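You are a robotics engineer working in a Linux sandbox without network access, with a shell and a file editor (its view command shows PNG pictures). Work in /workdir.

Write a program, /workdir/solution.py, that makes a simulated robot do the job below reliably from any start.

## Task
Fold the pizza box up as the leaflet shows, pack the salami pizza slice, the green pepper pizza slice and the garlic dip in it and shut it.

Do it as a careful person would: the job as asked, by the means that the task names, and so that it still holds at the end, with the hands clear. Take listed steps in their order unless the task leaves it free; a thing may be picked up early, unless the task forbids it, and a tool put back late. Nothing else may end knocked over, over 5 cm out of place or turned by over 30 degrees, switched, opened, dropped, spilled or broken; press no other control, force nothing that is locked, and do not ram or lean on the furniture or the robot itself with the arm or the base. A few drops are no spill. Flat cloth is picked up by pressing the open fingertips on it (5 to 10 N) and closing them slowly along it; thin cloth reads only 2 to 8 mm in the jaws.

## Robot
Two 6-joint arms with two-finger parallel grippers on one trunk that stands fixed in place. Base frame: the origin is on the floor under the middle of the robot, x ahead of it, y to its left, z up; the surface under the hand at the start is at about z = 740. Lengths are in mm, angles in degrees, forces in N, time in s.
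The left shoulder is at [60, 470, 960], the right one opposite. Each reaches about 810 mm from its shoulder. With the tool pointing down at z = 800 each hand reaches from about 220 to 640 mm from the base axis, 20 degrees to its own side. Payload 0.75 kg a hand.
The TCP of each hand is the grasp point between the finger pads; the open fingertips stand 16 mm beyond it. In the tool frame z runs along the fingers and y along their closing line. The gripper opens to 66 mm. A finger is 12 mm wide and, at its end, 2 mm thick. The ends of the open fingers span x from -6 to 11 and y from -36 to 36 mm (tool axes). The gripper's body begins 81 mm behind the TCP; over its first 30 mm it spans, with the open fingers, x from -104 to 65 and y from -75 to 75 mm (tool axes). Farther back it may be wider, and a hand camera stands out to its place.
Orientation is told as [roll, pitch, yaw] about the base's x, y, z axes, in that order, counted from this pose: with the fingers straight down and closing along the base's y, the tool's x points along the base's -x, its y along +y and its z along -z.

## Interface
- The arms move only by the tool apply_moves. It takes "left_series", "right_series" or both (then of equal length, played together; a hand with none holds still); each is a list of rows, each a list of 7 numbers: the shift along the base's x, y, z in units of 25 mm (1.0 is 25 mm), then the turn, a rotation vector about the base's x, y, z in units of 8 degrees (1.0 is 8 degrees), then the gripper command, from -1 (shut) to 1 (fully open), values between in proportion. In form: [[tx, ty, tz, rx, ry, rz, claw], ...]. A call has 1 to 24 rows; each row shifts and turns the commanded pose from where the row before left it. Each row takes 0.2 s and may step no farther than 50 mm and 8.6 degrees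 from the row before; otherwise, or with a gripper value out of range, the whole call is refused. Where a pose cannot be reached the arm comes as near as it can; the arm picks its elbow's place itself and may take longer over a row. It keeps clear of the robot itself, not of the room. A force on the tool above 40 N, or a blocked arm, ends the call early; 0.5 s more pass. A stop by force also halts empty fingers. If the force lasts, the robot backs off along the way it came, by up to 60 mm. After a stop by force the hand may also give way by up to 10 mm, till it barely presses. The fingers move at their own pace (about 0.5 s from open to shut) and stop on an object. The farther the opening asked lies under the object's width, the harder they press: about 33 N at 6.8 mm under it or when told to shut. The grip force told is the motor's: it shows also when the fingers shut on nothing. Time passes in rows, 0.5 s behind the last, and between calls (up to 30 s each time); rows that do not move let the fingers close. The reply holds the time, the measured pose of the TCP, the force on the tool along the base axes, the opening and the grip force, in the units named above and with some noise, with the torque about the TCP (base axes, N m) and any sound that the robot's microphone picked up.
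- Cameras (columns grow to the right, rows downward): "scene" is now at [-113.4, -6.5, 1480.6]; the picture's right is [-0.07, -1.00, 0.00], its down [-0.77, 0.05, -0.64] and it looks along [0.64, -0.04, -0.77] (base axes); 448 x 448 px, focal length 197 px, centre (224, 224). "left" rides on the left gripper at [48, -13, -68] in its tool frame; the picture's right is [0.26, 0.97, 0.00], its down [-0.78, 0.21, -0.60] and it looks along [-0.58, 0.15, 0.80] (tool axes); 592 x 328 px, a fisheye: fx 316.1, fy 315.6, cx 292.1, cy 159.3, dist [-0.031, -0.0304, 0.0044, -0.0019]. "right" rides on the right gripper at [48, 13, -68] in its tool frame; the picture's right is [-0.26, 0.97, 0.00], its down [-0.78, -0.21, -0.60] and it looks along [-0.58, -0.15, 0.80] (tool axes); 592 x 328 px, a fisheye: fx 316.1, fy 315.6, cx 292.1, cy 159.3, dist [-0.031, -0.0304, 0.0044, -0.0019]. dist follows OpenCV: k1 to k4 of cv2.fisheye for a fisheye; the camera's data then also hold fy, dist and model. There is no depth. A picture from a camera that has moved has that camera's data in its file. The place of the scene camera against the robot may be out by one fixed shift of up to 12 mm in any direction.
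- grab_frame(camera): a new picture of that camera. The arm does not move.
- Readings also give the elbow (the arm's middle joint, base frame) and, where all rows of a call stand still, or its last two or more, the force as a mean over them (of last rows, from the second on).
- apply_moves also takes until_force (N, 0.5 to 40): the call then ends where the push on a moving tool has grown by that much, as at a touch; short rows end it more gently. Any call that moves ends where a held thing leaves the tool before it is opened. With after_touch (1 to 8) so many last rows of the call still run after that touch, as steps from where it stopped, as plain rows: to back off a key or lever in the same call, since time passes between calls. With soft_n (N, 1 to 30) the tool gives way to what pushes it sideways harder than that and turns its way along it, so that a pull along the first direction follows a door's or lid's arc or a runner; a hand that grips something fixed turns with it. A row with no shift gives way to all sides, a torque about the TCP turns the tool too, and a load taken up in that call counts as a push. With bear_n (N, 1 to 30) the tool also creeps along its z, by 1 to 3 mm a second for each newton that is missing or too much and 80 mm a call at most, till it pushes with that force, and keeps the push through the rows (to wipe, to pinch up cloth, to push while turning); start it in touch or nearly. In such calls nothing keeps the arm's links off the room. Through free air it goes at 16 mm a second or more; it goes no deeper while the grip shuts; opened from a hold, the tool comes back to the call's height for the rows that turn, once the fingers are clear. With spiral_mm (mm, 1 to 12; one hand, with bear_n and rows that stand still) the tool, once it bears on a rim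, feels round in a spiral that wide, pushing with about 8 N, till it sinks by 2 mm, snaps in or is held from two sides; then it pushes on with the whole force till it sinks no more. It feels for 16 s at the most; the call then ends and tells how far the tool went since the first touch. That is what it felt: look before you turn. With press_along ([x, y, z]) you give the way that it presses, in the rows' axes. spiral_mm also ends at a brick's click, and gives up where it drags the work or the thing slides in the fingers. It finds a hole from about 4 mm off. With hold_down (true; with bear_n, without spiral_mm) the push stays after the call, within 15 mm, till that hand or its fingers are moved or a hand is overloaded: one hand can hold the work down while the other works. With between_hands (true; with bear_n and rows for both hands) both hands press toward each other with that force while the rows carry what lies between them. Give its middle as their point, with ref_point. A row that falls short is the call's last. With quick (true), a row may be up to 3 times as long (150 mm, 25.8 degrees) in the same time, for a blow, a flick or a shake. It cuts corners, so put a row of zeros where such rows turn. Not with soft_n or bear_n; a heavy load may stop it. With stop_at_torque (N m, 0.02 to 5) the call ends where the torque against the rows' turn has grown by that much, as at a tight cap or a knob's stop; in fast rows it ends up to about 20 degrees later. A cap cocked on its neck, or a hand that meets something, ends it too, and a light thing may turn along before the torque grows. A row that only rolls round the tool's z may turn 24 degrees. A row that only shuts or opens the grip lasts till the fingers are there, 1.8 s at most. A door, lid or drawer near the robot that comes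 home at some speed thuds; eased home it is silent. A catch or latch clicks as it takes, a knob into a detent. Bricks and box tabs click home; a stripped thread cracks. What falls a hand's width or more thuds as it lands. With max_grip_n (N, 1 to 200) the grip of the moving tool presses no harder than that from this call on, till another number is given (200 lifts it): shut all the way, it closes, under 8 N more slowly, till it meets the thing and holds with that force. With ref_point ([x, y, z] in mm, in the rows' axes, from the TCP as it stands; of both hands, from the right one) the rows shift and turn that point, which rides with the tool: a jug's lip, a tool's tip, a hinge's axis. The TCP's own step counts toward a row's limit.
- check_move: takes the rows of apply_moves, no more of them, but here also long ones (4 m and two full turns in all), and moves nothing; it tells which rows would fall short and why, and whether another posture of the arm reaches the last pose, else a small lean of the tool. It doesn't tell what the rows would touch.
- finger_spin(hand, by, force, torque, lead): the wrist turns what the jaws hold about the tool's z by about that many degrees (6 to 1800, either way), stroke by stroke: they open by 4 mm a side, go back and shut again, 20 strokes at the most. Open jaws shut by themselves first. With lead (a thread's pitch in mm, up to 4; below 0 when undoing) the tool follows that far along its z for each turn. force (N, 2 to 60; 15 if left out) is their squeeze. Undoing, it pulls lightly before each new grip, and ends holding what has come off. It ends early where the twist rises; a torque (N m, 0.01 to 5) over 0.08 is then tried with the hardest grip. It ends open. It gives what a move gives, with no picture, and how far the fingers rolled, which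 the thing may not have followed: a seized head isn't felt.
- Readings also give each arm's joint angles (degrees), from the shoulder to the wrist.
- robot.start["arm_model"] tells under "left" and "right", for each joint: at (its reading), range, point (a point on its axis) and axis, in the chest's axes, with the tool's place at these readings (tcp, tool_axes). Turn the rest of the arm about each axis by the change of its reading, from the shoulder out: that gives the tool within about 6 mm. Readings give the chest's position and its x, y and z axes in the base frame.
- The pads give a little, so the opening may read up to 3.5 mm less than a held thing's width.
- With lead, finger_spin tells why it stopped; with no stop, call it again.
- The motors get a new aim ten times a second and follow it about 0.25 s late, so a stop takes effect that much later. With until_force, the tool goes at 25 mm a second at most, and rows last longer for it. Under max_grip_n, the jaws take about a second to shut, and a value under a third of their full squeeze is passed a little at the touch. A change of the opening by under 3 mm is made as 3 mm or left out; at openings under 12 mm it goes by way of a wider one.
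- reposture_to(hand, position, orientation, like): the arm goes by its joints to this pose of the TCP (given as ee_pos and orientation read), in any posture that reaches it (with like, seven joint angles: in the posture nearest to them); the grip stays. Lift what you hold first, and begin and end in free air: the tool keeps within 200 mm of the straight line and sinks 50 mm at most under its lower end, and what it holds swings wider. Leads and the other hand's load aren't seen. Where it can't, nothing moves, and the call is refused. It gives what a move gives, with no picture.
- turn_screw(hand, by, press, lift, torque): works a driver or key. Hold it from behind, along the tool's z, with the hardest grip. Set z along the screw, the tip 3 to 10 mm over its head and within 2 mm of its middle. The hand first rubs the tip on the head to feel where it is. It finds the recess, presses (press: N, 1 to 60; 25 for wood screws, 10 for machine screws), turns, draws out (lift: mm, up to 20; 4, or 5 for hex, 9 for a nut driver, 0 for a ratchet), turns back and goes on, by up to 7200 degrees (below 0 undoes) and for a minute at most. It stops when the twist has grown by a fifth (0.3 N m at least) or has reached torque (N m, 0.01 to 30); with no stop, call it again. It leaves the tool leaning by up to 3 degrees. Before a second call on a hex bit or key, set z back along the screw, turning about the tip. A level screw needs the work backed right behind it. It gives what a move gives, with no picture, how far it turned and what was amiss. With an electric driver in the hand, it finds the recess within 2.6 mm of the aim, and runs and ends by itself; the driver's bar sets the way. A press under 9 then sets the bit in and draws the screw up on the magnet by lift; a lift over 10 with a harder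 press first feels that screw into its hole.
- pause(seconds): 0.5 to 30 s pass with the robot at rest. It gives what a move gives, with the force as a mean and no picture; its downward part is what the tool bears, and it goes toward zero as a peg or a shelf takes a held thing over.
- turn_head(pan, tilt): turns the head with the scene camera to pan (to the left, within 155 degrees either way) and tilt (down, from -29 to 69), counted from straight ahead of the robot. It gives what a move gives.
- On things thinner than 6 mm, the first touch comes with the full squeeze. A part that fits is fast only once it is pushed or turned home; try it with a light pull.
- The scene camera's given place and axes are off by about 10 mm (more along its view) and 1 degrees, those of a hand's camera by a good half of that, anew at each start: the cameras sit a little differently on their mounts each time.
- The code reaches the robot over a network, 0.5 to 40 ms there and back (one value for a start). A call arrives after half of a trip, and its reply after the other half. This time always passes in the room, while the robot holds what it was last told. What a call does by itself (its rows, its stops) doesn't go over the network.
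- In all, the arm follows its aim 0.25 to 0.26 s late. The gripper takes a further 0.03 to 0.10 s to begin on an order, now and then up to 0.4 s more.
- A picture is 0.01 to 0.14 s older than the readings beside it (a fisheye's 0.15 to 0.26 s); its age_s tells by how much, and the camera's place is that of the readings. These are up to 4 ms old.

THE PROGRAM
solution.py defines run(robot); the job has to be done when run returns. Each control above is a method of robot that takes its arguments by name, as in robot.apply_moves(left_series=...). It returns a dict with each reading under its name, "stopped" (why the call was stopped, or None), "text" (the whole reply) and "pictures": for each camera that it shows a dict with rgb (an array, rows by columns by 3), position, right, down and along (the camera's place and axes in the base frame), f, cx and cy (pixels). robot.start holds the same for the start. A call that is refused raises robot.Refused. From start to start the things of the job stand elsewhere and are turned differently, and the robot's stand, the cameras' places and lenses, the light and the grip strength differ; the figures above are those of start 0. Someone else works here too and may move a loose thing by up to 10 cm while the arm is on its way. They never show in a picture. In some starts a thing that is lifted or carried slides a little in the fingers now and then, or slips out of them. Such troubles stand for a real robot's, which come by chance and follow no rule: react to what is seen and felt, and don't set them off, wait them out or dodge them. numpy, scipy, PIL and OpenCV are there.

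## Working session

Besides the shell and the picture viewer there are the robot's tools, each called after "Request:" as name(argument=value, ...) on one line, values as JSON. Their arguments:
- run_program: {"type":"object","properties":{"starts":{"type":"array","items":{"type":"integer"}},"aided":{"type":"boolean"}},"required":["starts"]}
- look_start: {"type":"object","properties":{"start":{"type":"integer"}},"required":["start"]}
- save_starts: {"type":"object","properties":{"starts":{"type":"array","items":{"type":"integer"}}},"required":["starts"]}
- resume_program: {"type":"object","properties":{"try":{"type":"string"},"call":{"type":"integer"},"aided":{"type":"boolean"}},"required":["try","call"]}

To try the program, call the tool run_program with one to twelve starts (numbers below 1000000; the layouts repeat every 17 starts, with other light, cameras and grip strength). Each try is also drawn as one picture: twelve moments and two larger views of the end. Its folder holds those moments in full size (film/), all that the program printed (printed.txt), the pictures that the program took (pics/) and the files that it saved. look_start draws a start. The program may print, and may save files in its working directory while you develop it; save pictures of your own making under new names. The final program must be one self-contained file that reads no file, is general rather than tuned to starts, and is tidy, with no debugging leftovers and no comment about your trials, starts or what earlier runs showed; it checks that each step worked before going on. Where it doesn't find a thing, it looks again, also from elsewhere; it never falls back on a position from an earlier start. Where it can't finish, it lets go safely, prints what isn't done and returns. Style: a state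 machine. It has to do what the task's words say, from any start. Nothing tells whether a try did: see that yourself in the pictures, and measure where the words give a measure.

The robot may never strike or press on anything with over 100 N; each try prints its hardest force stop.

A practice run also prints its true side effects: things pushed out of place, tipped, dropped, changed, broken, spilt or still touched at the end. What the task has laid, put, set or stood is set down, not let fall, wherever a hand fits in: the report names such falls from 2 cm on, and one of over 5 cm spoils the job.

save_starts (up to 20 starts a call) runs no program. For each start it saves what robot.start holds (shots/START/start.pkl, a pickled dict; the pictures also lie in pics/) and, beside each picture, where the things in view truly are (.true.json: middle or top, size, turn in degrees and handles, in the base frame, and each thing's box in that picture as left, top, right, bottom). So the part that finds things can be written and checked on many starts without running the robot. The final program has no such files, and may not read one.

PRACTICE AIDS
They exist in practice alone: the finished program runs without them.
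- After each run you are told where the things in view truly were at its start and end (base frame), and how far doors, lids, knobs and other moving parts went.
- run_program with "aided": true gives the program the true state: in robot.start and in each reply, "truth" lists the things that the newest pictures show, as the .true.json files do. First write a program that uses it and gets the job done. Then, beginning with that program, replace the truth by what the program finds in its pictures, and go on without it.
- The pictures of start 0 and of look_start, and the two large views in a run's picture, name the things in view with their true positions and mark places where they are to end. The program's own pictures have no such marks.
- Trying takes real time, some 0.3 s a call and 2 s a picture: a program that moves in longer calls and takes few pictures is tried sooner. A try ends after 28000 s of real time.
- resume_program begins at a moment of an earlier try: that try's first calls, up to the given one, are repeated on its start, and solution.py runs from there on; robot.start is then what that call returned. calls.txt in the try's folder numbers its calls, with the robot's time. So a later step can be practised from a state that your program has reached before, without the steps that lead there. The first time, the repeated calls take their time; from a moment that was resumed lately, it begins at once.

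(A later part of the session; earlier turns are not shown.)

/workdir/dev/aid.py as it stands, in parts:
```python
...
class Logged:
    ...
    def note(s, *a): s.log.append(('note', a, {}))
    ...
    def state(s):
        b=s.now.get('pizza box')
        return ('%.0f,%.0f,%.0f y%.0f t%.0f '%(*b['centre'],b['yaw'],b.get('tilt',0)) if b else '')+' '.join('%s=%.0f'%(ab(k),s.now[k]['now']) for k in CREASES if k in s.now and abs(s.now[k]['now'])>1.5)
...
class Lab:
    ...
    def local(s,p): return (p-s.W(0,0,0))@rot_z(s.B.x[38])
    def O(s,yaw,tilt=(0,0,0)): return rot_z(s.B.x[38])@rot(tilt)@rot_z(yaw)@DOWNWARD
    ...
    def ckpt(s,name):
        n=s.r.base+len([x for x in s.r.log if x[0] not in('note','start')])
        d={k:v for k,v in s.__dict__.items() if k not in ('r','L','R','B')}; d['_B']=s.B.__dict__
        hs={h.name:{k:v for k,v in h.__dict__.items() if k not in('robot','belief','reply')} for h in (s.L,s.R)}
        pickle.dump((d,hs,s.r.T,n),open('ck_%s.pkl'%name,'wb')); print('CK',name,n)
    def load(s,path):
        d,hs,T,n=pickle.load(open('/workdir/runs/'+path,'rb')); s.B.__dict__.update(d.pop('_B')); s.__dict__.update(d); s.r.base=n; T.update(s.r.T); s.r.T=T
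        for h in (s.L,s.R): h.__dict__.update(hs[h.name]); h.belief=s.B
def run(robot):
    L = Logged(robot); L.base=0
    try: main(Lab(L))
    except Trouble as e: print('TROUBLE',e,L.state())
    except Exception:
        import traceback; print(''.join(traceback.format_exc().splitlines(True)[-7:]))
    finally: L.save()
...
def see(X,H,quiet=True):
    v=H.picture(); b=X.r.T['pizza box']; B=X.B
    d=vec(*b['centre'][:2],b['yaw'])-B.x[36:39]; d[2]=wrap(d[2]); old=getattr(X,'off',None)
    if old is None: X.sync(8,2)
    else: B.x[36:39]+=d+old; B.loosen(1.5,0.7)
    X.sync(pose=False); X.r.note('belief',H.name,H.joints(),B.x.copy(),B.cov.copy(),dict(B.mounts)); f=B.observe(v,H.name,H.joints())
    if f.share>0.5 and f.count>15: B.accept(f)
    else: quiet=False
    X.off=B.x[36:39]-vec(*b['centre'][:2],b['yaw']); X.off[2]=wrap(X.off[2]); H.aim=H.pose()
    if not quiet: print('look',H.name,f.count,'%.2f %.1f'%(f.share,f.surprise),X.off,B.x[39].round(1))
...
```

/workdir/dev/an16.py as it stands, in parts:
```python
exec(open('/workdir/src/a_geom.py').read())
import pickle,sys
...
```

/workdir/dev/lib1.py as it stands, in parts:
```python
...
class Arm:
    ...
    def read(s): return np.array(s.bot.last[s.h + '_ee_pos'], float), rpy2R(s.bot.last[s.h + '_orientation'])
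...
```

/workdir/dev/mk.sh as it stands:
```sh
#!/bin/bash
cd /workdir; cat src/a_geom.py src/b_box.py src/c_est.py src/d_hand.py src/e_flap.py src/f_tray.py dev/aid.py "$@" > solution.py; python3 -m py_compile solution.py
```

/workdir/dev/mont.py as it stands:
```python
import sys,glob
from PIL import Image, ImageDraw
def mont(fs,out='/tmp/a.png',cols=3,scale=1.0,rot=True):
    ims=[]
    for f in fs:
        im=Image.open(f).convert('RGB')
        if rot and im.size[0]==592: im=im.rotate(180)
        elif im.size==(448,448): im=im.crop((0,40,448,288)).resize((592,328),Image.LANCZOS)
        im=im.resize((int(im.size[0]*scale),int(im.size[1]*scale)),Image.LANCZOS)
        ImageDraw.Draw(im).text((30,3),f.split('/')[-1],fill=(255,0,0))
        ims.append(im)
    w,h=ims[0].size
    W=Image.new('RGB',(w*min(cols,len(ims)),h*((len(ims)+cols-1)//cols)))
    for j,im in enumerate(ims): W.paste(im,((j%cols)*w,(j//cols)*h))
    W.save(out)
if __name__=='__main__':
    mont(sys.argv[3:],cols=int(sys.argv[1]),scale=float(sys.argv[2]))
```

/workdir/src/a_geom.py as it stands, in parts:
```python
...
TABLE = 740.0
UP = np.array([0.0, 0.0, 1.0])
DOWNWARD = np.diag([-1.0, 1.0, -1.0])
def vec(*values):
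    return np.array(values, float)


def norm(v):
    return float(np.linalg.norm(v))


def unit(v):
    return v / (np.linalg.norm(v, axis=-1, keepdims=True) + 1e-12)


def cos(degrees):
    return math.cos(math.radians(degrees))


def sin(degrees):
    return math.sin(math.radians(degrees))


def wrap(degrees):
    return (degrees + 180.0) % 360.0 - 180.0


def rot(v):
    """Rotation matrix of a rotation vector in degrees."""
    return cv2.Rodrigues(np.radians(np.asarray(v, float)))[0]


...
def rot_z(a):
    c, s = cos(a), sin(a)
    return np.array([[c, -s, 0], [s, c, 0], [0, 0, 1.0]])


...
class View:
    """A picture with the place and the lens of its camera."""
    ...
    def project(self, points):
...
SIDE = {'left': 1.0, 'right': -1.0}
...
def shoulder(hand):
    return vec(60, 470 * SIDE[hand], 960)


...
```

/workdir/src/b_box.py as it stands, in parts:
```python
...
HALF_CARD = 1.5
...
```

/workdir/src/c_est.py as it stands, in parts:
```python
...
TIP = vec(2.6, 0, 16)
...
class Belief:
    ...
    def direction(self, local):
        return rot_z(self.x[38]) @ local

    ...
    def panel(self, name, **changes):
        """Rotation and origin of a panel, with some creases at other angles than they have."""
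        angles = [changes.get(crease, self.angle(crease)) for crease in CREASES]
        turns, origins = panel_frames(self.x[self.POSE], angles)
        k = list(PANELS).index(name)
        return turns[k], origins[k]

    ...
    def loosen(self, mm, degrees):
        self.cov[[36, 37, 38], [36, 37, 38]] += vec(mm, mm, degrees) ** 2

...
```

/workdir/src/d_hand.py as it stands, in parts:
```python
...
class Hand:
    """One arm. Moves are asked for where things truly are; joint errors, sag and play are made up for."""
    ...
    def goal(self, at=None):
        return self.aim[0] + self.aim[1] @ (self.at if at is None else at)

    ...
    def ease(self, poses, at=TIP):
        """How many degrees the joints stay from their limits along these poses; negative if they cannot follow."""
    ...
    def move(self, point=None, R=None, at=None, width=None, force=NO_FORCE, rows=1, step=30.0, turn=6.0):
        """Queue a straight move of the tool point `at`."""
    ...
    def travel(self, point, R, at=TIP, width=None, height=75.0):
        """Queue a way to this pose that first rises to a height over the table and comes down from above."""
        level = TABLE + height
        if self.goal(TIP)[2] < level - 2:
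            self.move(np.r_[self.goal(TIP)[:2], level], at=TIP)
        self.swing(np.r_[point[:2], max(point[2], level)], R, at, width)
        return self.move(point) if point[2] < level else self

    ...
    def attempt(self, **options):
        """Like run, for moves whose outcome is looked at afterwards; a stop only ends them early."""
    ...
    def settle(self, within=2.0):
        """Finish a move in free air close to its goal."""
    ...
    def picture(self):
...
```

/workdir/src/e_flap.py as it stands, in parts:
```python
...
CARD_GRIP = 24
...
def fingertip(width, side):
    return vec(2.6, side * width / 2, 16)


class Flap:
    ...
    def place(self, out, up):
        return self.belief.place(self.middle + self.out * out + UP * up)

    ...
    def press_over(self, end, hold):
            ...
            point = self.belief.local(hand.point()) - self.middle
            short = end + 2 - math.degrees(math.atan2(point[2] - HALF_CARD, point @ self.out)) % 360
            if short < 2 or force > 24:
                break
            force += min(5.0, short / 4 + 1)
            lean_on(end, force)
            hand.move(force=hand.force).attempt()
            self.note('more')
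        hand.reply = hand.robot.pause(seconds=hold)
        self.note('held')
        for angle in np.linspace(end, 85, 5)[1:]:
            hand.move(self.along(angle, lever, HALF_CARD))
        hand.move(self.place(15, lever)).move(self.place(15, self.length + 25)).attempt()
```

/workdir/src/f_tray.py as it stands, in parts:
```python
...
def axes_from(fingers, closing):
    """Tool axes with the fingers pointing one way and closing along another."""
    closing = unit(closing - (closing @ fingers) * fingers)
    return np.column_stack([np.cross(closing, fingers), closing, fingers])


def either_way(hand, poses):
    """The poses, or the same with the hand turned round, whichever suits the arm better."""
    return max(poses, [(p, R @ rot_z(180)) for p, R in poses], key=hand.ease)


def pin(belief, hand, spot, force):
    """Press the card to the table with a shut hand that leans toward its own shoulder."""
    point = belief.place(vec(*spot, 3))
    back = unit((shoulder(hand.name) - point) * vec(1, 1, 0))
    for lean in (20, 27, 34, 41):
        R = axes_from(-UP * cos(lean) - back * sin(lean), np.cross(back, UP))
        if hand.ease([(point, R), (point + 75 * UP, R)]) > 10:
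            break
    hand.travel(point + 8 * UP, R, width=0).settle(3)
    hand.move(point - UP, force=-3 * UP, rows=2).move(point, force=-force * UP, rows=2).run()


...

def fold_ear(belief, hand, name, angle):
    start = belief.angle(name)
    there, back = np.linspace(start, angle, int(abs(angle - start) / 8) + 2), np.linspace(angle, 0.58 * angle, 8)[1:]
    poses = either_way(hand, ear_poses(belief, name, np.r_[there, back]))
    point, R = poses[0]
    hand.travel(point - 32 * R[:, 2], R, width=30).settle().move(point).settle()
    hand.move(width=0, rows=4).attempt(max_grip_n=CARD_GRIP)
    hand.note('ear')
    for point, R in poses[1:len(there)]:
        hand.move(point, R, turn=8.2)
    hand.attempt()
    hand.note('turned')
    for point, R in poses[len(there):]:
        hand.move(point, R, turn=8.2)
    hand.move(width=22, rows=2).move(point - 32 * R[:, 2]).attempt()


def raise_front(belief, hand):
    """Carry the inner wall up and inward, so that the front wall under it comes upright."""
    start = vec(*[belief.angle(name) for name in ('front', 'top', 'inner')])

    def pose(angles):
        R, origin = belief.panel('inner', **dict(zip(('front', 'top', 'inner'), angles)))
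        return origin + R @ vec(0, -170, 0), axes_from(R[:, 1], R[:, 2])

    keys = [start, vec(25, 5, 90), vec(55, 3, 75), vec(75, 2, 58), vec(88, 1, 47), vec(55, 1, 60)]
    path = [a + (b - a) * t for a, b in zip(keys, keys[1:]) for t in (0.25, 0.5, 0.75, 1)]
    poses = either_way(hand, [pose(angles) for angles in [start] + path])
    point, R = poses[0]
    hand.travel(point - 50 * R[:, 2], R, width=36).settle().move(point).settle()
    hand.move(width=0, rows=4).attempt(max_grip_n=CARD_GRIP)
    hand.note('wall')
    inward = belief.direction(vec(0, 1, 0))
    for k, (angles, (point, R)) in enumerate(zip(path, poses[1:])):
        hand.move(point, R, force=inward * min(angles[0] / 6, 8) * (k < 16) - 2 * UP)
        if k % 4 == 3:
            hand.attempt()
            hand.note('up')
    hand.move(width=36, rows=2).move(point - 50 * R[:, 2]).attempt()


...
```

View /workdir/runs/035_start15/film.png

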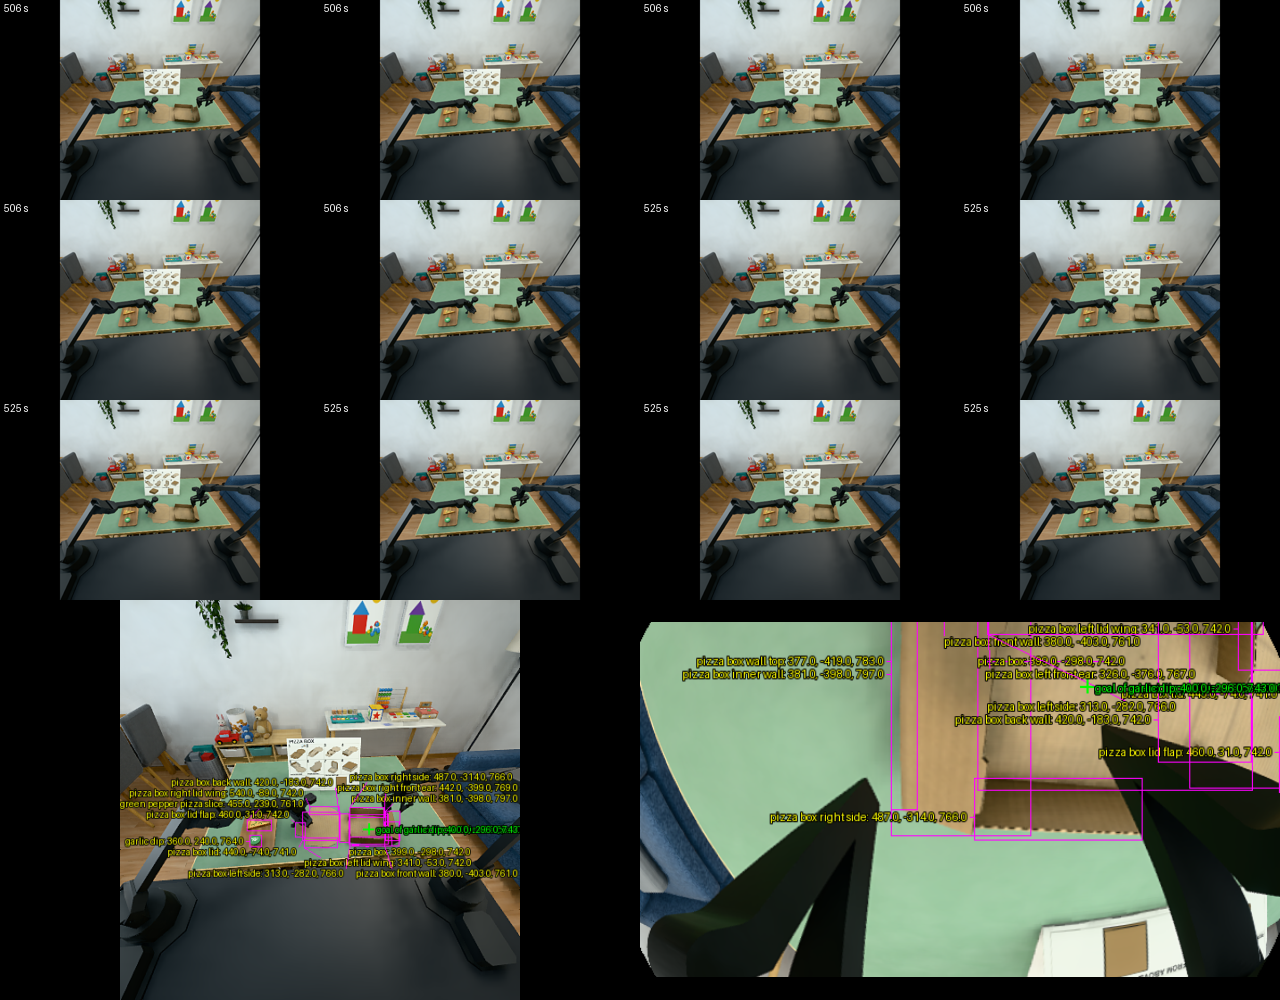

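```bash
cd /workdir; cat runs/035_start15/printed.txt | cut -c1-220 | head -40; echo; cat runs/036_start15/printed.txt | cut -c1-400 | head -20; echo;  cat runs/038_start15/printed.txt | cut -c1-220 | head -20; ls runs/003_start2/ runs/003_start2/pics
```

```text
up p-3,-63,68 F2,-4,-2 w52/1 397,-294,741 y-10 t0 fr=78 to=2 in=84 si+=80 fe+=87 si-=82 fe-=87
roll180 -96,32 p-2,-96,30 F-2,-3,1 w43/0 397,-294,741 y-10 t0 fr=85 to=2 in=94 si+=80 fe+=88 si-=82 fe-=89 be-=80
roll195 -96,30 p-1,-94,29 F-2,-2,-0 w36/1 397,-294,741 y-10 t0 fr=90 to=4 in=105 si+=82 fe+=92 si-=82 fe-=90 be-=80
roll210 -96,28 p-1,-94,30 F-5,-4,9 w30/5 397,-294,741 y-10 t0 fr=90 to=8 in=112 si+=82 fe+=90 si-=82 fe-=90 be-=80
roll225 -95,25 p-1,-93,30 F-11,-8,27 w27/11 397,-294,741 y-10 t0 fr=91 to=16 in=114 si+=83 fe+=91 be+=80 si-=84 fe-=91
stopped: stopped in row 2 (right hand): the force on the tool passed 
roll237 -94,23 p0,-82,33 F2,-1,0 w23/27 398,-294,742 y-10 t0 fr=90 to=23 in=116 si+=84 fe+=90 be+=80 si-=84 fe-=90
stopped: stopped in row 2 (right hand): the force on the tool passed 
roll246 -94,20 p1,-83,31 F1,0,-1 w19/30 399,-294,742 y-10 t0 fr=90 to=29 in=119 si+=86 fe+=90 be+=80 si-=86 fe-=90
roll257 -93,17 p7,-85,26 F-6,-12,28 w12/29 405,-286,741 y-10 t0 fr=90 to=44 in=124 si+=87 fe+=90 si-=87 fe-=90
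roll270 -93,15 p7,-83,26 F-6,-10,29 w8/33 405,-285,741 y-10 t0 fr=91 to=56 in=123 si+=87 fe+=90 si-=87 fe-=90
squeezed p7,-83,26 F5,0,14 w8/33 406,-285,742 y-10 t0 fr=90 to=58 in=121 si+=88 fe+=90 si-=88 fe-=90
399,-298,742 y-10 t0 fr=51 to=28 in=75 si+=85 fe+=83 si-=88 fe-=85
CK h 289

pinch i-13,2 o53,-1 F14,11 w66/2 a0/-0 | t4 i-12,2 o53,7 F17,12 w65/7 a5/4 | t13 i-12,3 o50,18 F16,11 w64/7 a11/10 | top i-9,6 o31,42 F18,17 w54/8 a14/45 | RES 397,-294,742 y-10 t0 to=5 in=18 si+=85 fe+=80 si-=86 fe-=80
pinch i-7,2 o49,1 F20,3 w56/0 a5/18 | stopped: stopped in row 9 (right hand): the held thing left the tool;
top52/42/59 i1,4 o33,33 F3,-2 w43/0 a11/62 | RES 397,-294,742 y-10 t0 to=5 in=32 si+=85 fe+=80 si-=86 fe-=80
pinch i-6,1 o50,0 F20,4 w57/0 a5/32 | top52/42/59 i-5,4 o26,32 F11,6 w42/0 a16/70 | RES 397,-295,742 y-11 t0 to=6 in=34 si+=85 fe+=80 si-=86 fe-=80
pinch i-7,2 o49,1 F21,3 w56/0 a6/34 | top53/42/59 i-3,4 o27,31 F14,7 w41/0 a12/74 | RES 397,-295,742 y-11 t0 to=6 in=38 si+=85 fe+=80 si-=86 fe-=80
pinch i-8,2 o49,1 F21,4 w56/0 a6/38 | top53/42/59 i-6,4 o24,31 F13,5 w41/0 a14/76 | CK f 270

rolled p-1,-84,32 F1,-1,6 w20/25 401,-292,741 y-10 t0 fr=89 to=38 in=111 si+=85 fe+=90 si-=86 fe-=90 be-=80
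squeezed p-1,-80,32 F0,-0,4 w8/29 400,-290,742 y-10 t0 fr=91 to=55 in=123 si+=88 fe+=90 si-=88 fe-=90 be-=80
CK sq 296
pry6 p-1,-84,51 F-2,-4,19 w8/31 400,-290,741 y-10 t0 fr=91 to=58 in=121 si+=88 fe+=90 si-=88 fe-=90 be-=80
pry12 p-1,-84,51 F-3,-4,20 w10/33 400,-290,741 y-10 t0 fr=90 to=60 in=120 si+=88 fe+=90 si-=88 fe-=90 be-=80
pry18 p-1,-84,51 F-4,-6,20 w12/33 400,-290,741 y-10 t0 fr=90 to=60 in=120 si+=88 fe+=90 be+=80 si-=88 fe-=90
pry24 p-0,-84,51 F-3,-4,20 w14/33 400,-290,741 y-10 t0 fr=90 to=60 in=120 si+=88 fe+=90 be+=80 si-=88 fe-=90
pry30 p-1,-83,51 F-3,-5,17 w17/33 400,-290,741 y-10 t0 fr=90 to=60 in=120 si+=88 fe+=90 be+=80 si-=88 fe-=90
400,-294,742 y-10 t0 fr=52 to=33 in=75 si+=85 fe+=83 si-=88 fe-=86
CK i 305
runs/003_start2/:
calls.txt
film
film.png
pics
printed.txt
solution.py

runs/003_start2/pics:
000_left.json
000_left.png
000_right.json
000_right.png
000_scene.json
000_scene.png
002_right.json
002_right.png
004_right.json
004_right.png
006_right.json
006_right.png
009_right.json
009_right.png
011_right.json
011_right.png
013_right.json
013_right.png
015_right.json
015_right.png
017_right.json
017_right.png
018_scene.json
018_scene.png
```

```bash
cd /workdir; ls dev; ls /tmp/*.png | head -30; python3 dev/mont.py 4 0.5 runs/003_start2/pics/0{02,04,06,09,11,13,15,17}_right.png; ls runs/002_start2/pics runs/001*/pics
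```

```text
aid.py
an1.py
an10.py
an11.py
an12.py
an13.py
an14.py
an15.py
an16.py
an2.py
an3.py
an4.py
an5.py
an6.py
an7.py
an8.py
an9.py
angs.py
base0.py
cal.pkl
chain.py
dump.py
e1.py
e10.py
e11.py
e12.py
e13.py
e14.py
e15.py
e16.py
e17.py
e18.py
e19.py
e2.py
e20.py
e21.py
e22.py
e23.py
e24.py
e25.py
e26.py
e27.py
e28.py
e29.py
e3.py
e30.py
e31.py
e4.py
e5.py
e6.py
e7.py
e8.py
e9.py
flatfit.py
fold.py
kin.py
lib1.py
logger.py
mk.sh
mont.py
reach.py
sweep.py
t1.py
/tmp/a.png
/tmp/r0.png
/tmp/sc0.png
/tmp/sc1.png
runs/002_start2/pics:
000_left.json
000_left.png
000_right.json
000_right.png
000_scene.json
000_scene.pngls: cannot access 'runs/001*/pics': No such file or directory
```

View /tmp/a.png

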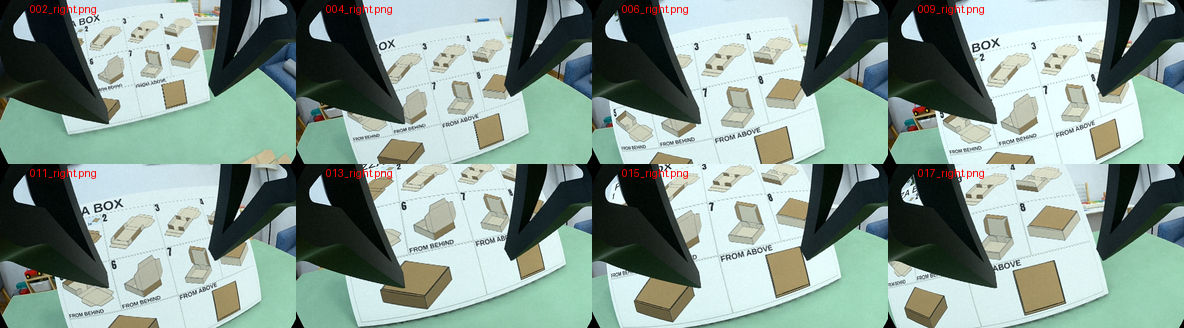

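```bash
cd /workdir; cat dev/mont.py dev/dump.py; cat runs/003_start2/solution.py | tail -30
```

```text
import sys,glob
from PIL import Image, ImageDraw
def mont(fs,out='/tmp/a.png',cols=3,scale=1.0,rot=True):
    ims=[]
    for f in fs:
        im=Image.open(f).convert('RGB')
        if rot and im.size[0]==592: im=im.rotate(180)
        elif im.size==(448,448): im=im.crop((0,40,448,288)).resize((592,328),Image.LANCZOS)
        im=im.resize((int(im.size[0]*scale),int(im.size[1]*scale)),Image.LANCZOS)
        ImageDraw.Draw(im).text((30,3),f.split('/')[-1],fill=(255,0,0))
        ims.append(im)
    w,h=ims[0].size
    W=Image.new('RGB',(w*min(cols,len(ims)),h*((len(ims)+cols-1)//cols)))
    for j,im in enumerate(ims): W.paste(im,((j%cols)*w,(j//cols)*h))
    W.save(out)
if __name__=='__main__':
    mont(sys.argv[3:],cols=int(sys.argv[1]),scale=float(sys.argv[2]))
import pickle,sys
exec(open('/workdir/dev/base0.py').read()); exec(open('/workdir/dev/kin.py').read())
np.set_printoptions(precision=1,suppress=True,linewidth=220)
log=pickle.load(open(sys.argv[1],'rb')); a,b=int(sys.argv[2]),int(sys.argv[3])
def short(k): k=k.replace('pizza box ',''); return ''.join(w[0] for w in k.split()) if ' ' in k else k
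for i,(n,kw,r) in enumerate(log):
    if not a<=i<b: continue
    if n=='note': continue
    hs=[h for h in ('left','right') if h+'_series' in kw or n=='start']
    t=r.get('truth'); t=(t['things'] if isinstance(t,dict) else t) or []
    bx=[x for x in t if x['name']=='pizza box']
    s=' '.join('%s=%.0f'%(short(x['name']),x['now']) for x in t if abs(x.get('now',0))>1)
    if n=='grab_frame': print(i,'pic',kw['camera'],s); continue
    print(i,' '.join('%s%d %s %s F%s o%.0f'%(h[0],len(kw.get(h+'_series',[])),np.array(r[h+'_ee_pos']),np.array(r[h+'_orientation']).round().astype(int),np.array(r[h+'_wrist_force']).round().astype(int),r[h+'_opening']) for h in hs),(bx[0]['centre'],bx[0]['yaw'],bx[0].get('tilt')) if bx else '',s,r.get('stopped') or '')
    return p + d * ((z - p[2]) / d[:, 2])[:, None]

class Arms:
    def __init__(s, robot):
        s.r = robot; s.last = robot.start
        s.cmd = {h: [np.array(robot.start[h + '_ee_pos'], float), rpy2R(robot.start[h + '_orientation']), 1.0] for h in ('left', 'right')}
    def pos(s, h): return np.array(s.last[h + '_ee_pos'], float)
    def rot(s, h): return rpy2R(s.last[h + '_orientation'])
    def go(s, h, p=None, R=None, g=None, step=40, turn=8, still=0, **kw):
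        p0, Q0, g0 = s.cmd[h]
        p = p0 if p is None else np.array(p, float); R = Q0 if R is None else R; g = g0 if g is None else g
        rv = Rot.from_matrix(R @ Q0.T).as_rotvec(degrees=True)
        n = max(1, math.ceil(np.linalg.norm(p - p0) / step), math.ceil(np.linalg.norm(rv) / turn))
        rows = [list((p - p0) / n / 25) + list(rv / n / 8) + [g] for _ in range(n)] + [[0] * 6 + [g]] * still
        while rows:
            s.last = s.r.apply_moves(**{h + '_series': [[float(x) for x in r] for r in rows[:24]]}, **kw); rows = rows[24:]
        s.cmd[h] = [p, R, g]
        print(h, 'cmd', p.round(1), R2rpy(R).round(1), 'got', s.last[h + '_ee_pos'], s.last[h + '_orientation'], 'F', s.last[h + '_wrist_force'], 'stop', s.last['stopped'])
        return s.last
def run(robot):
    A = Arms(robot)
    print(robot.start['text'])
    r = A.go('right', [400, -60, 1020], rpy2R([0, -20, 0]))
    print(r['text']); print(r.keys(), r['pictures'].keys())
    robot.grab_frame(camera='right')
    for p, o in [([480, -70, 1000], [0, -30, 0]), ([520, -120, 980], [0, -35, 0]), ([520, -40, 980], [0, -35, 0]), ([520, 40, 980], [0, -35, 0]), ([520, 40, 900], [0, -35, 0]), ([520, -40, 900], [0, -35, 0]), ([520, -120, 900], [0, -35, 0])]:
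        A.go('right', p, rpy2R(o), still=2)
        r = robot.grab_frame(camera='right')
    print(r['text']); print(r.keys())
    robot.grab_frame(camera='scene')
```

```bash
cd /workdir; cat > dev/top.py <<'E'
import pickle,sys,json,glob
exec(open('/workdir/src/a_geom.py').read())
def topdown(v,z=TABLE,s=4):
    xs=np.arange(1000,0,-s); ys=np.arange(700,-700,-s)
    P=np.stack(np.broadcast_arrays(xs[:,None],ys[None],z),-1).astype(float)
    px=v.project(P).astype(np.float32)-0.5
    return cv2.remap(v.rgb,px[...,0],px[...,1],cv2.INTER_LINEAR)
ims=[]
for n in map(int,sys.argv[1:]):
    st=pickle.load(open('/workdir/shots/%d/start.pkl'%n,'rb')); im=topdown(View(st['pictures']['scene'])).copy()
    for x in range(200,1000,200): cv2.line(im,(0,(1000-x)//4),(8,(1000-x)//4),(255,0,0))
    for y in range(-600,700,200): cv2.line(im,((700-y)//4,0),((700-y)//4,250 if y==0 else 8),(255,0,0))
    cv2.putText(im,str(n),(10,240),0,0.6,(255,255,0),2); ims.append(im)
while len(ims)%4: ims.append(ims[0]*0)
cv2.imwrite('/tmp/a.png',np.vstack([np.hstack(ims[k:k+4]) for k in range(0,len(ims),4)])[...,::-1])
E
python3 dev/top.py 0 1 2 3 4 5 6 7 8 9 10 11 12 13 14 15
```

```text
(no output)
```

View /tmp/a.png

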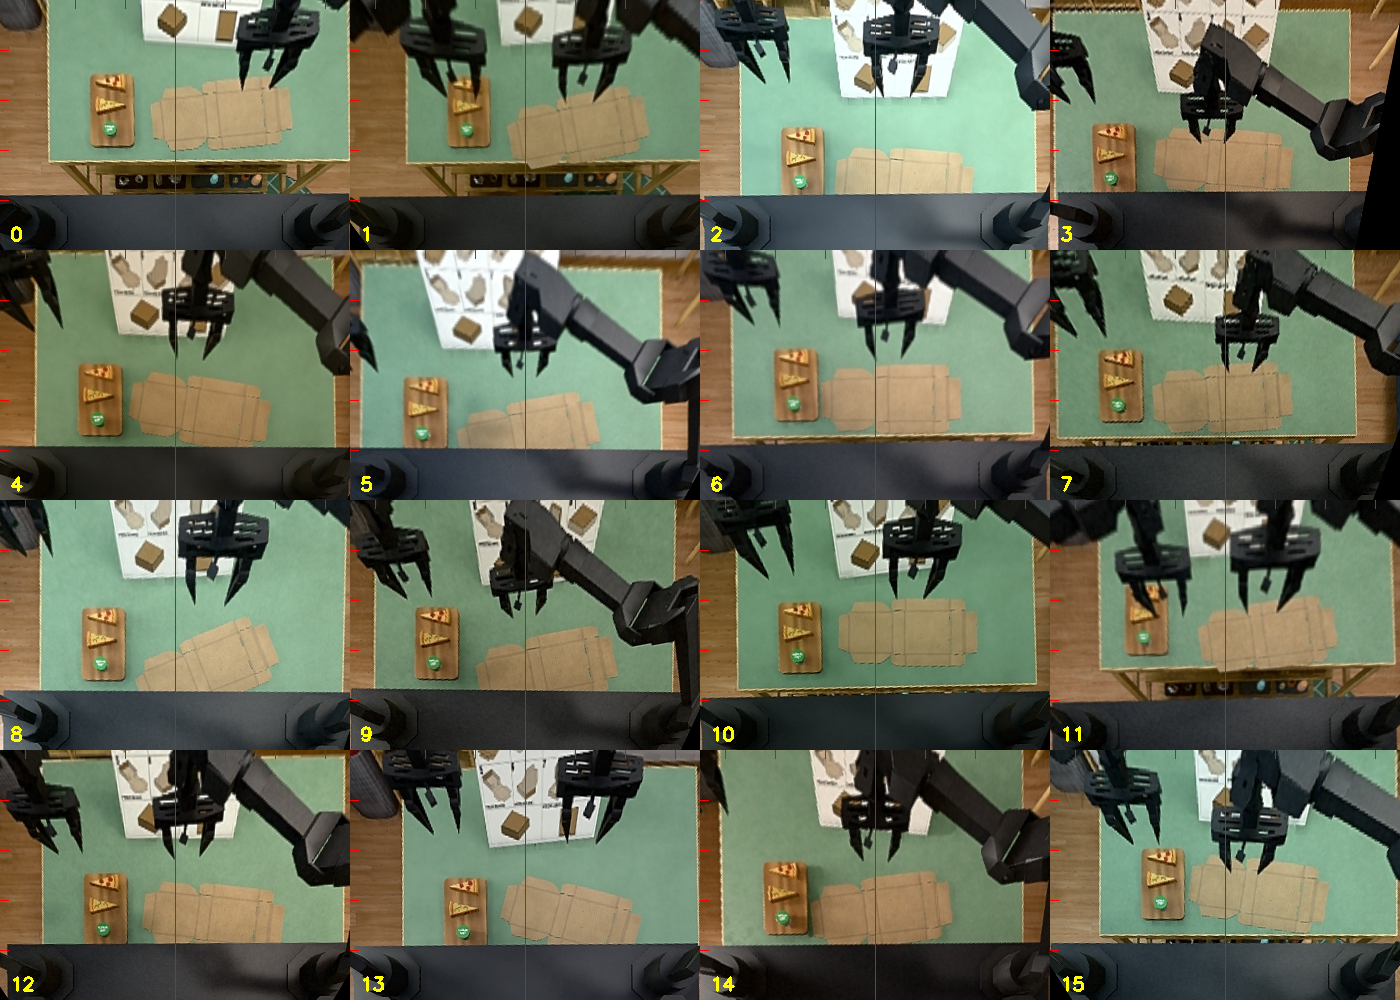

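```bash
cd /workdir; python3 - <<'E'
s=open('src/f_tray.py').read()
s=s.replace("def fold_ear(belief, hand, name, angle):","def fold_ear(belief, hand, name, angle, hold):")
s=s.replace("""    hand.note('turned')
""","""    hand.reply = hand.robot.pause(seconds=hold)
    hand.note('turned')
""")
s=s.replace("def pin(belief, hand, spot, force):","def pin(belief, hand, spot, force, least=20):").replace("for lean in (20, 27, 34, 41):","for lean in range(least, 46, 5):")
i=s.index('def raise_front')
open('dev/old_front.py','w').write(s[i:])
s=s[:i]+'''def carry(belief, hand, stops):
    """Take a side wall by its faces and slide the box through these poses."""
    stops = [belief.x[36:39].copy()] + stops
    way = [a + (b - a) * t for a, b in zip(stops, stops[1:])
           for t in np.linspace(0, 1, int(max(norm((b - a)[:2]) / 22, abs(b - a)[2] / 5.5)) + 2)[1:]]
    options = []
    for name, s in (('side+', 1), ('side-', -1)):
        turn, origin = belief.panel(name)
        for v in (-40, 0, 40):
            spot = belief.local(origin + turn @ vec(s * 115, v, 0))
            for lean in (0, -20, 20):
                held = rot_z(-stops[0][2]) @ axes_from(turn @ vec(-s * cos(lean), sin(lean), 0), turn[:, 2])
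                poses = [(vec(x, y, belief.x[39]) + rot_z(yaw) @ spot, rot_z(yaw) @ held) for x, y, yaw in stops[:1] + way]
                options.append(either_way(hand, poses))
    poses = max(options, key=lambda option: min(25, hand.ease(option)))
    point, R = poses[0]
    hand.travel(point - 40 * R[:, 2], R, width=40, height=90).settle().move(point).settle()
    hand.move(width=0, rows=4).attempt(max_grip_n=CARD_GRIP)
    for point, R in poses[1:]:
        hand.move(point, R, turn=8)
    hand.move(rows=2).attempt()
    hand.note('carried')
    hand.move(width=40, rows=3).move(point - 50 * R[:, 2]).attempt()
    belief.x[36:39] = stops[-1]
    belief.loosen(6, 3)


class Front:
    """The moves of one hand on the front wall, its top strip and the inner wall."""

    def __init__(self, belief, hand):
        self.belief, self.hand = belief, hand
        self.inward = belief.direction(vec(0, 1, 0))
        spot = belief.place(vec(0, -91, 15))
        options = [either_way(hand, [(spot, axes_from(belief.direction(vec(sin(lean), 0, -cos(lean))), self.inward))])
                   for lean in (0, -8, 8, -16, 16, -24, 24)]
        self.upright = max(options, key=lambda poses: min(12, hand.ease(poses)))[0][1]
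        self.inner = np.sign(self.upright[:, 1] @ self.inward)

    def lean(self, outward):
        return rot(self.belief.direction(vec(outward, 0, 0))) @ self.upright

    def touch(self, front, top, inner, lever, off=HALF_CARD):
        turn, origin = self.belief.panel('inner', front=front, top=top, inner=inner)
        return origin + turn @ vec(0, -147.5 - lever, -off)

    def push(self, inward, down):
        return inward * self.inward - down * UP

    def stand_up(self):
        hand, corner = self.hand, fingertip(4, self.inner)
        edge = self.touch(0, 0, 0, 45.5, 0)
        hand.travel(edge - 9 * self.inward + 7 * UP, self.lean(18), at=corner, width=0).settle()
        hand.move(edge - 8 * self.inward - UP, force=self.push(0, 2), rows=2)
        hand.move(edge - UP, force=self.push(14, 3), rows=4).move(force=self.push(14, 2)).run()
        hand.note('edge')
        for front, inward, up in ((1, 14, 2), (3, 14, 4), (6, 13, 4), (10, 12, 3), (15, 10, 2), (21, 8, 2), (28, 6, 1)):
            hand.move(self.touch(front, 0, 0, 45.5, 0), force=self.push(inward, -up), rows=2)
            if front in (6, 15, 28):
                hand.run()
                hand.note('lift%d' % front)
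        for front, lever, lean, width in ((36, 43, 25, 0), (45, 38, 30, 0), (55, 32, 35, 10), (65, 27, 40, 25), (75, 24, 45, 40), (86, 23, 45, 52)):
            hand.move(self.touch(front, 0, 0, lever), self.lean(lean), at=fingertip(width + 4, self.inner), width=width, force=self.push(4, 0))
        hand.run()
        hand.note('up')

    def roll(self):
        hand = self.hand
        for top, inward, down in ((5, 9, 2), (15, 13, 5), (30, 12, 7), (45, 9, 8), (60, 6, 9), (75, 3, 10), (90, 2, 11)):
            hand.move(self.touch(89, top, 0, 24), self.lean(45), at=fingertip(54, self.inner), width=50, force=self.push(inward, down), rows=2)
            if top in (15, 45, 90):
                hand.attempt(max_grip_n=200)
                hand.note('top%d' % top)
        for fold, lever, height, inward, down in ((5, 28, 28, 2, 14), (15, 30, 26, 2, 16), (30, 32, 24, 2, 14), (45, 33, 22, 2, 12),
                                                  (60, 34, 20, 3, 10), (75, 34, 18, 4, 8), (90, 34, 17, 4, 8)):
            foot = self.belief.place(vec(0, -93, height))
            span = self.touch(90, 90, fold, lever) - foot
            tilt = max(0, math.degrees(math.atan2(span[2], span @ self.inward)))
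            hand.move(foot, self.lean(tilt), at=fingertip(norm(span), -self.inner), width=max(0, norm(span) - (2 if fold < 40 else 6)),
                      force=self.push(inward, down), rows=2)
            if fold in (15, 45, 75):
                hand.attempt(max_grip_n=200)
                hand.note('in%d' % fold)
        hand.move(width=0, rows=3, force=self.push(2, 10)).move(force=hand.force, rows=2).attempt()
        hand.note('squeezed')
        hand.move(at=TIP, width=30, rows=2).move(hand.goal() + 60 * UP).attempt()
'''
open('src/f_tray.py','w').write(s)
a=open('dev/aid.py').read()
a=a.replace("else: B.x[36:39]+=d+old; B.loosen(1.5,0.7)","else:\n        d+=old; d[2]=wrap(d[2]); B.x[36:39]+=d; B.loosen(1.5,0.7)")
a+='''
def peek(X,H,u,v,z=120,yaw=None,quiet=True):
    p=X.B.place(vec(u,v,z)); back=unit((shoulder(H.name)-p)*vec(1,1,0))
    for lean in range(0,46,5):
        R=axes_from(-UP*cos(lean)-back*sin(lean),np.cross(back,UP))
        if yaw is not None: R=R@rot_z(yaw)
        if H.ease([(p,R)])>8: break
    H.travel(p,R,width=66).run(True); see(X,H,quiet)
def park(X,H):
    H.travel(vec(330,330*SIDE[H.name],900),rot_z(-20*SIDE[H.name])@DOWNWARD,height=110).run(True)
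'''
open('dev/aid.py','w').write(a)
E
cat > dev/e32.py <<'E'
def main(X):
    X.load('033_start15/ck_e.pkl'); A=X.R; B=X.B; L=X.L
    H=Hand.note; Hand.note=lambda *a:0
    for n in ('front ear+','front ear-'):
        A.travel(B.place(vec(60 if '+' in n else -60,-90 if 'front' in n else 60,110)),X.O(50),width=66).run(True); see(X,A)
        fold_ear(B,A,n,160,8)
    Hand.note=H; peek(X,A,0,0); print(X.r.state())
    L.move(L.goal()+90*UP).run(True); park(X,L)
    A.travel(vec(340,-400,860),rot([0,28,0])@rot_z(120)@DOWNWARD).run(True); A.picture()
    peek(X,A,0,0)
    def at(cx,cy,yaw): return np.r_[(vec(cx,cy,0)-rot_z(yaw)@vec(0,79,0))[:2],yaw]
    carry(B,A,[at(425,-390,-35),at(425,-400,-120),at(410,-175,-180)])
    peek(X,A,0,20,quiet=False); peek(X,A,0,100,quiet=False); print(X.r.state())
    pin(B,A,(0,35),26,10); A.note('pin')
    peek(X,L,0,-260,130,quiet=False); peek(X,L,-60,-180,110,quiet=False);  peek(X,L,0,-200,80,quiet=False)
    X.ckpt('j')
    F=Front(B,L); print(F.upright.round(2)[:,2]*100)
    F.stand_up(); F.roll()
    peek(X,L,0,-150); print(X.r.state()); X.ckpt('k')
E
dev/mk.sh dev/e32.py
```

```text
(no output)
```

Request:
resume_program(try="033_start15", call=226, aided=true)

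```text
start 15: the program ran to its end; ended at 560 s after 62 calls; force stops 0; side effects: pz box is still touched; picture: runs/039_start15/film.png
truly, at the start (base frame, mm): pizza box middle [409.0, -217.0, 741.0], turned -8.0 degrees; salami pizza slice middle [542.0, 241.0, 761.0], turned -90.0 degrees; pizza box inside top [409.0, -216.0, 743.0], turned -8.0 degrees; green pepper pizza slice middle [455.0, 239.0, 761.0], turned 90.0 degrees; garlic dip middle [360.0, 240.0, 764.0], turned -90.0 degrees; pizza serving board middle [450.0, 240.0, 746.0], turned -90.0 degrees; pizza box left back ear middle [316.0, -86.0, 741.0], turned to 0.0 degrees (shut 90.0, open 0.0); pizza box lid flap middle [458.0, 113.0, 741.0], turned to 0.0 degrees (shut 90.0, open 0.0); pizza box left lid wing middle [343.0, 26.0, 741.0], turned to 0.0 degrees (shut 90.0, open 0.0); pizza box left side middle [299.0, -201.0, 741.0], turned to 0.0 degrees (shut 90.0, open 0.0); pizza box back wall middle [426.0, -102.0, 741.0], turned to -0.0 degrees (shut 90.0, open 0.0); pizza box lid middle [442.0, 8.0, 741.0], turned to 0.0 degrees (shut 90.0, open 0.0); pizza box right lid wing middle [543.0, -4.0, 741.0], turned to 0.0 degrees (shut 90.0, open 0.0); pizza box left front ear middle [282.0, -317.0, 741.0], turned to -0.0 degrees (shut 90.0, open 0.0); pizza box right back ear middle [536.0, -119.0, 741.0], turned to 0.0 degrees (shut 90.0, open 0.0); pizza box front wall middle [392.0, -332.0, 741.0], turned to -0.0 degrees (shut 90.0, open 0.0)
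truly, at the end (base frame, mm): pizza box middle [407.0, -100.0, 741.0], turned 180.0 degrees; salami pizza slice middle [542.0, 241.0, 761.0], turned -90.0 degrees; pizza box inside top [407.0, -102.0, 743.0], turned 180.0 degrees; green pepper pizza slice middle [455.0, 239.0, 761.0], turned 90.0 degrees; garlic dip middle [360.0, 240.0, 764.0], turned -90.0 degrees; pizza box inner wall middle [408.0, 71.0, 742.0], turned to -0.4 degrees (shut 90.0, open 0.0); pizza box wall top middle [408.0, 44.0, 742.0], turned to -0.3 degrees (shut 90.0, open 0.0); pizza box back wall middle [407.0, -217.0, 742.0], turned to 0.0 degrees (shut 90.0, open 0.0); pizza box right back ear middle [345.0, -193.0, 768.0], turned to 79.9 degrees (shut 90.0, open 0.0); pizza box left back ear middle [468.0, -193.0, 768.0], turned to 80.4 degrees (shut 90.0, open 0.0); pizza box front wall middle [407.0, 16.0, 742.0], turned to 0.7 degrees (shut 90.0, open 0.0); pizza box right side middle [318.0, -100.0, 766.0], turned to 84.8 degrees (shut 90.0, open 0.0); pizza box left side middle [495.0, -101.0, 766.0], turned to 86.6 degrees (shut 90.0, open 0.0); pizza box right front ear middle [348.0, -14.0, 769.0], turned to 93.4 degrees (shut 90.0, open 0.0); pizza box left front ear middle [466.0, -14.0, 768.0], turned to 93.3 degrees (shut 90.0, open 0.0); pizza serving board middle [450.0, 240.0, 746.0], turned -90.0 degrees
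truly, parts that move: pizza box left back ear turns from 90 (shut) to 0 (open) degrees: 0 at the start, 0 to 80.5 on the way, 80.4 at the end; pizza box lid flap turns from 90 (shut) to 0 (open) degrees: 0 at the start, 0 to 0.8 on the way, 0.6 at the end; pizza box left lid wing turns from 90 (shut) to 0 (open) degrees: 0 at the start, 0 to 0.1 on the way, 0.1 at the end; pizza box left side turns from 90 (shut) to 0 (open) degrees: 0 at the start, 0 to 86.8 on the way, 86.6 at the end; pizza box back wall turns from 90 (shut) to 0 (open) degrees: -0 at the start, -0.2 to 0.1 on the way, 0 at the end; pizza box lid turns from 90 (shut) to 0 (open) degrees: 0 at the start, -0.1 to 0.2 on the way, -0 at the end; pizza box right lid wing turns from 90 (shut) to 0 (open) degrees: 0 at the start, 0 to 0.1 on the way, 0.1 at the end; pizza box left front ear turns from 90 (shut) to 0 (open) degrees: -0 at the start, -0 to 156.8 on the way, 93.3 at the end
397,-294,742 y-10 t0 si+=85 fe+=94 be+=80 si-=87 fe-=93 be-=80
carried p72,166,31 F-5,-5,1 w2/20 407,-98,743 y-180 t1 si+=85 fe+=93 be+=80 si-=87 fe-=93 be-=80
look right 100 0.97 0.9 [3.4 0.6 0.2] 739.8
look right 125 0.99 1.6 [ 3.1  1.7 -0. ] 739.8
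407,-97,742 y-180 t0 si+=85 fe+=93 be+=80 si-=87 fe-=93 be-=80
pin p1,37,4 F-2,-1,24 w0/26 407,-97,741 y-180 t0 si+=85 fe+=93 be+=80 si-=87 fe-=93 be-=80
look left 98 0.89 1.8 [ 2.8 -0.3  0.4] 739.6
look left 42 0.91 0.3 [ 2.4 -0.   0.6] 739.6
look left 99 0.93 1.0 [ 3.  -1.3  0.7] 739.6
CK j 280
[ 28.   0. -96.]
edge p-1,-194,3 F2,-20,0 w0/27 407,-99,741 y-180 t0 si+=85 fe+=93 be+=80 si-=87 fe-=93 be-=80
lift6 p-3,-192,15 F-3,-9,-4 w0/26 407,-100,741 y180 t0 to=7 in=6 si+=85 fe+=93 be+=80 si-=87 fe-=93 be-=80
lift15 p-3,-188,31 F-1,-10,-3 w0/26 407,-100,741 y180 t0 fr=8 to=8 in=8 si+=85 fe+=93 be+=80 si-=87 fe-=93 be-=80
lift28 p5,-170,55 F-0,-1,-4 w0/26 407,-100,741 y180 t0 si+=85 fe+=93 be+=80 si-=87 fe-=93 be-=80
TROUBLE the left hand cannot reach [401.  59. 820.] 407,-100,741 y180 t0 si+=85 fe+=93 be+=80 si-=87 fe-=93 be-=80
```

```bash
cd /workdir; python3 dev/dump.py runs/039_start15/log.pkl 60 90 | cut -c1-260; grep -o "pizza box \(front wall\|wall top\|inner wall\) turns[^;]*" -r runs/039_start15/*.txt | head; ls runs/039_start15/pics; python3 dev/mont.py 2 1 runs/039_start15/pics/2[4-5]*_right.png
```

```text
60 l4 [409.5  97.9 831.5] [  2   0 -47] F[ 6 -6 -2] o66 ([407.0, -97.0, 741.0], -180.0, 0) rbe=80 lbe=80 rs=85 ls=87 rfe=93 lfe=93 
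61 l1 [409.2  98.3 831.4] [  2   0 -47] F[ 6 -7 -2] o66 ([407.0, -97.0, 741.0], -180.0, 0) rbe=80 lbe=80 rs=85 ls=87 rfe=93 lfe=93 
62 pic left rbe=80 lbe=80 rs=85 ls=87 rfe=93 lfe=93
64 l22 [395.1 102.8 761.8] [  18   16 -176] F[-2  4  2] o0 ([407.0, -97.0, 741.0], -180.0, 0) rbe=80 lbe=80 rs=85 ls=87 rfe=93 lfe=93 
65 l1 [394.1 103.7 758. ] [  18   16 -176] F[ 0 -2  1] o0 ([407.0, -97.0, 741.0], -180.0, 0) rbe=80 lbe=80 rs=85 ls=87 rfe=93 lfe=93 
66 l1 [397.2 105.6 758.3] [  17   16 -176] F[-3  5  2] o0 ([407.0, -97.0, 741.0], -180.0, 0) rbe=80 lbe=80 rs=85 ls=87 rfe=93 lfe=93 
67 l1 [395.5 104.  759. ] [  18   16 -176] F[ 4 -5 -4] o0 ([407.0, -97.0, 741.0], -180.0, 0) rbe=80 lbe=80 rs=85 ls=87 rfe=93 lfe=93 
68 l7 [397.3  96.7 754. ] [  18   16 -176] F[-2 20  0] o0 ([407.0, -99.0, 741.0], -180.0, 0) rbe=80 lbe=80 rs=85 ls=87 rfe=93 lfe=93 
69 l6 [398.9  94.1 765.9] [  18   16 -176] F[ 2  9 -4] o0 ([407.0, -100.0, 741.0], 180.0, 0) iw=6 wt=7 rbe=80 lbe=80 rs=85 ls=87 rfe=93 lfe=93 
70 l4 [398.8  90.5 781.8] [  18   16 -176] F[ 0 10 -3] o0 ([407.0, -100.0, 741.0], 180.0, 0) iw=8 wt=8 rbe=80 lbe=80 fw=8 rs=85 ls=87 rfe=93 lfe=93 
71 l4 [391.3  72.6 805.4] [  19   17 -177] F[ 0  1 -4] o0 ([407.0, -100.0, 741.0], 180.0, 0) rbe=80 lbe=80 rs=85 ls=87 rfe=93 lfe=93 
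268_right.json
268_right.png
271_right.json
271_right.png
281_right.json
281_right.png
292_right.json
292_right.png
297_right.json
297_right.png
300_right.json
300_right.png
310_right.json
310_right.png
313_right.json
313_right.png
319_left.json
319_left.png
322_left.json
322_left.png
325_left.json
325_left.pngTraceback (most recent call last):
  File "/workdir/dev/mont.py", line 17, in <module>
    mont(sys.argv[3:],cols=int(sys.argv[1]),scale=float(sys.argv[2]))
    ~~~~^^^^^^^^^^^^^^^^^^^^^^^^^^^^^^^^^^^^^^^^^^^^^^^^^^^^^^^^^^^^^
  File "/workdir/dev/mont.py", line 6, in mont
    im=Image.open(f).convert('RGB')
       ~~~~~~~~~~^^^
    fp = builtins.open(filename, "rb")
FileNotFoundError: [Errno 2] No such file or directory: 'runs/039_start15/pics/2[4-5]*_right.png'
```

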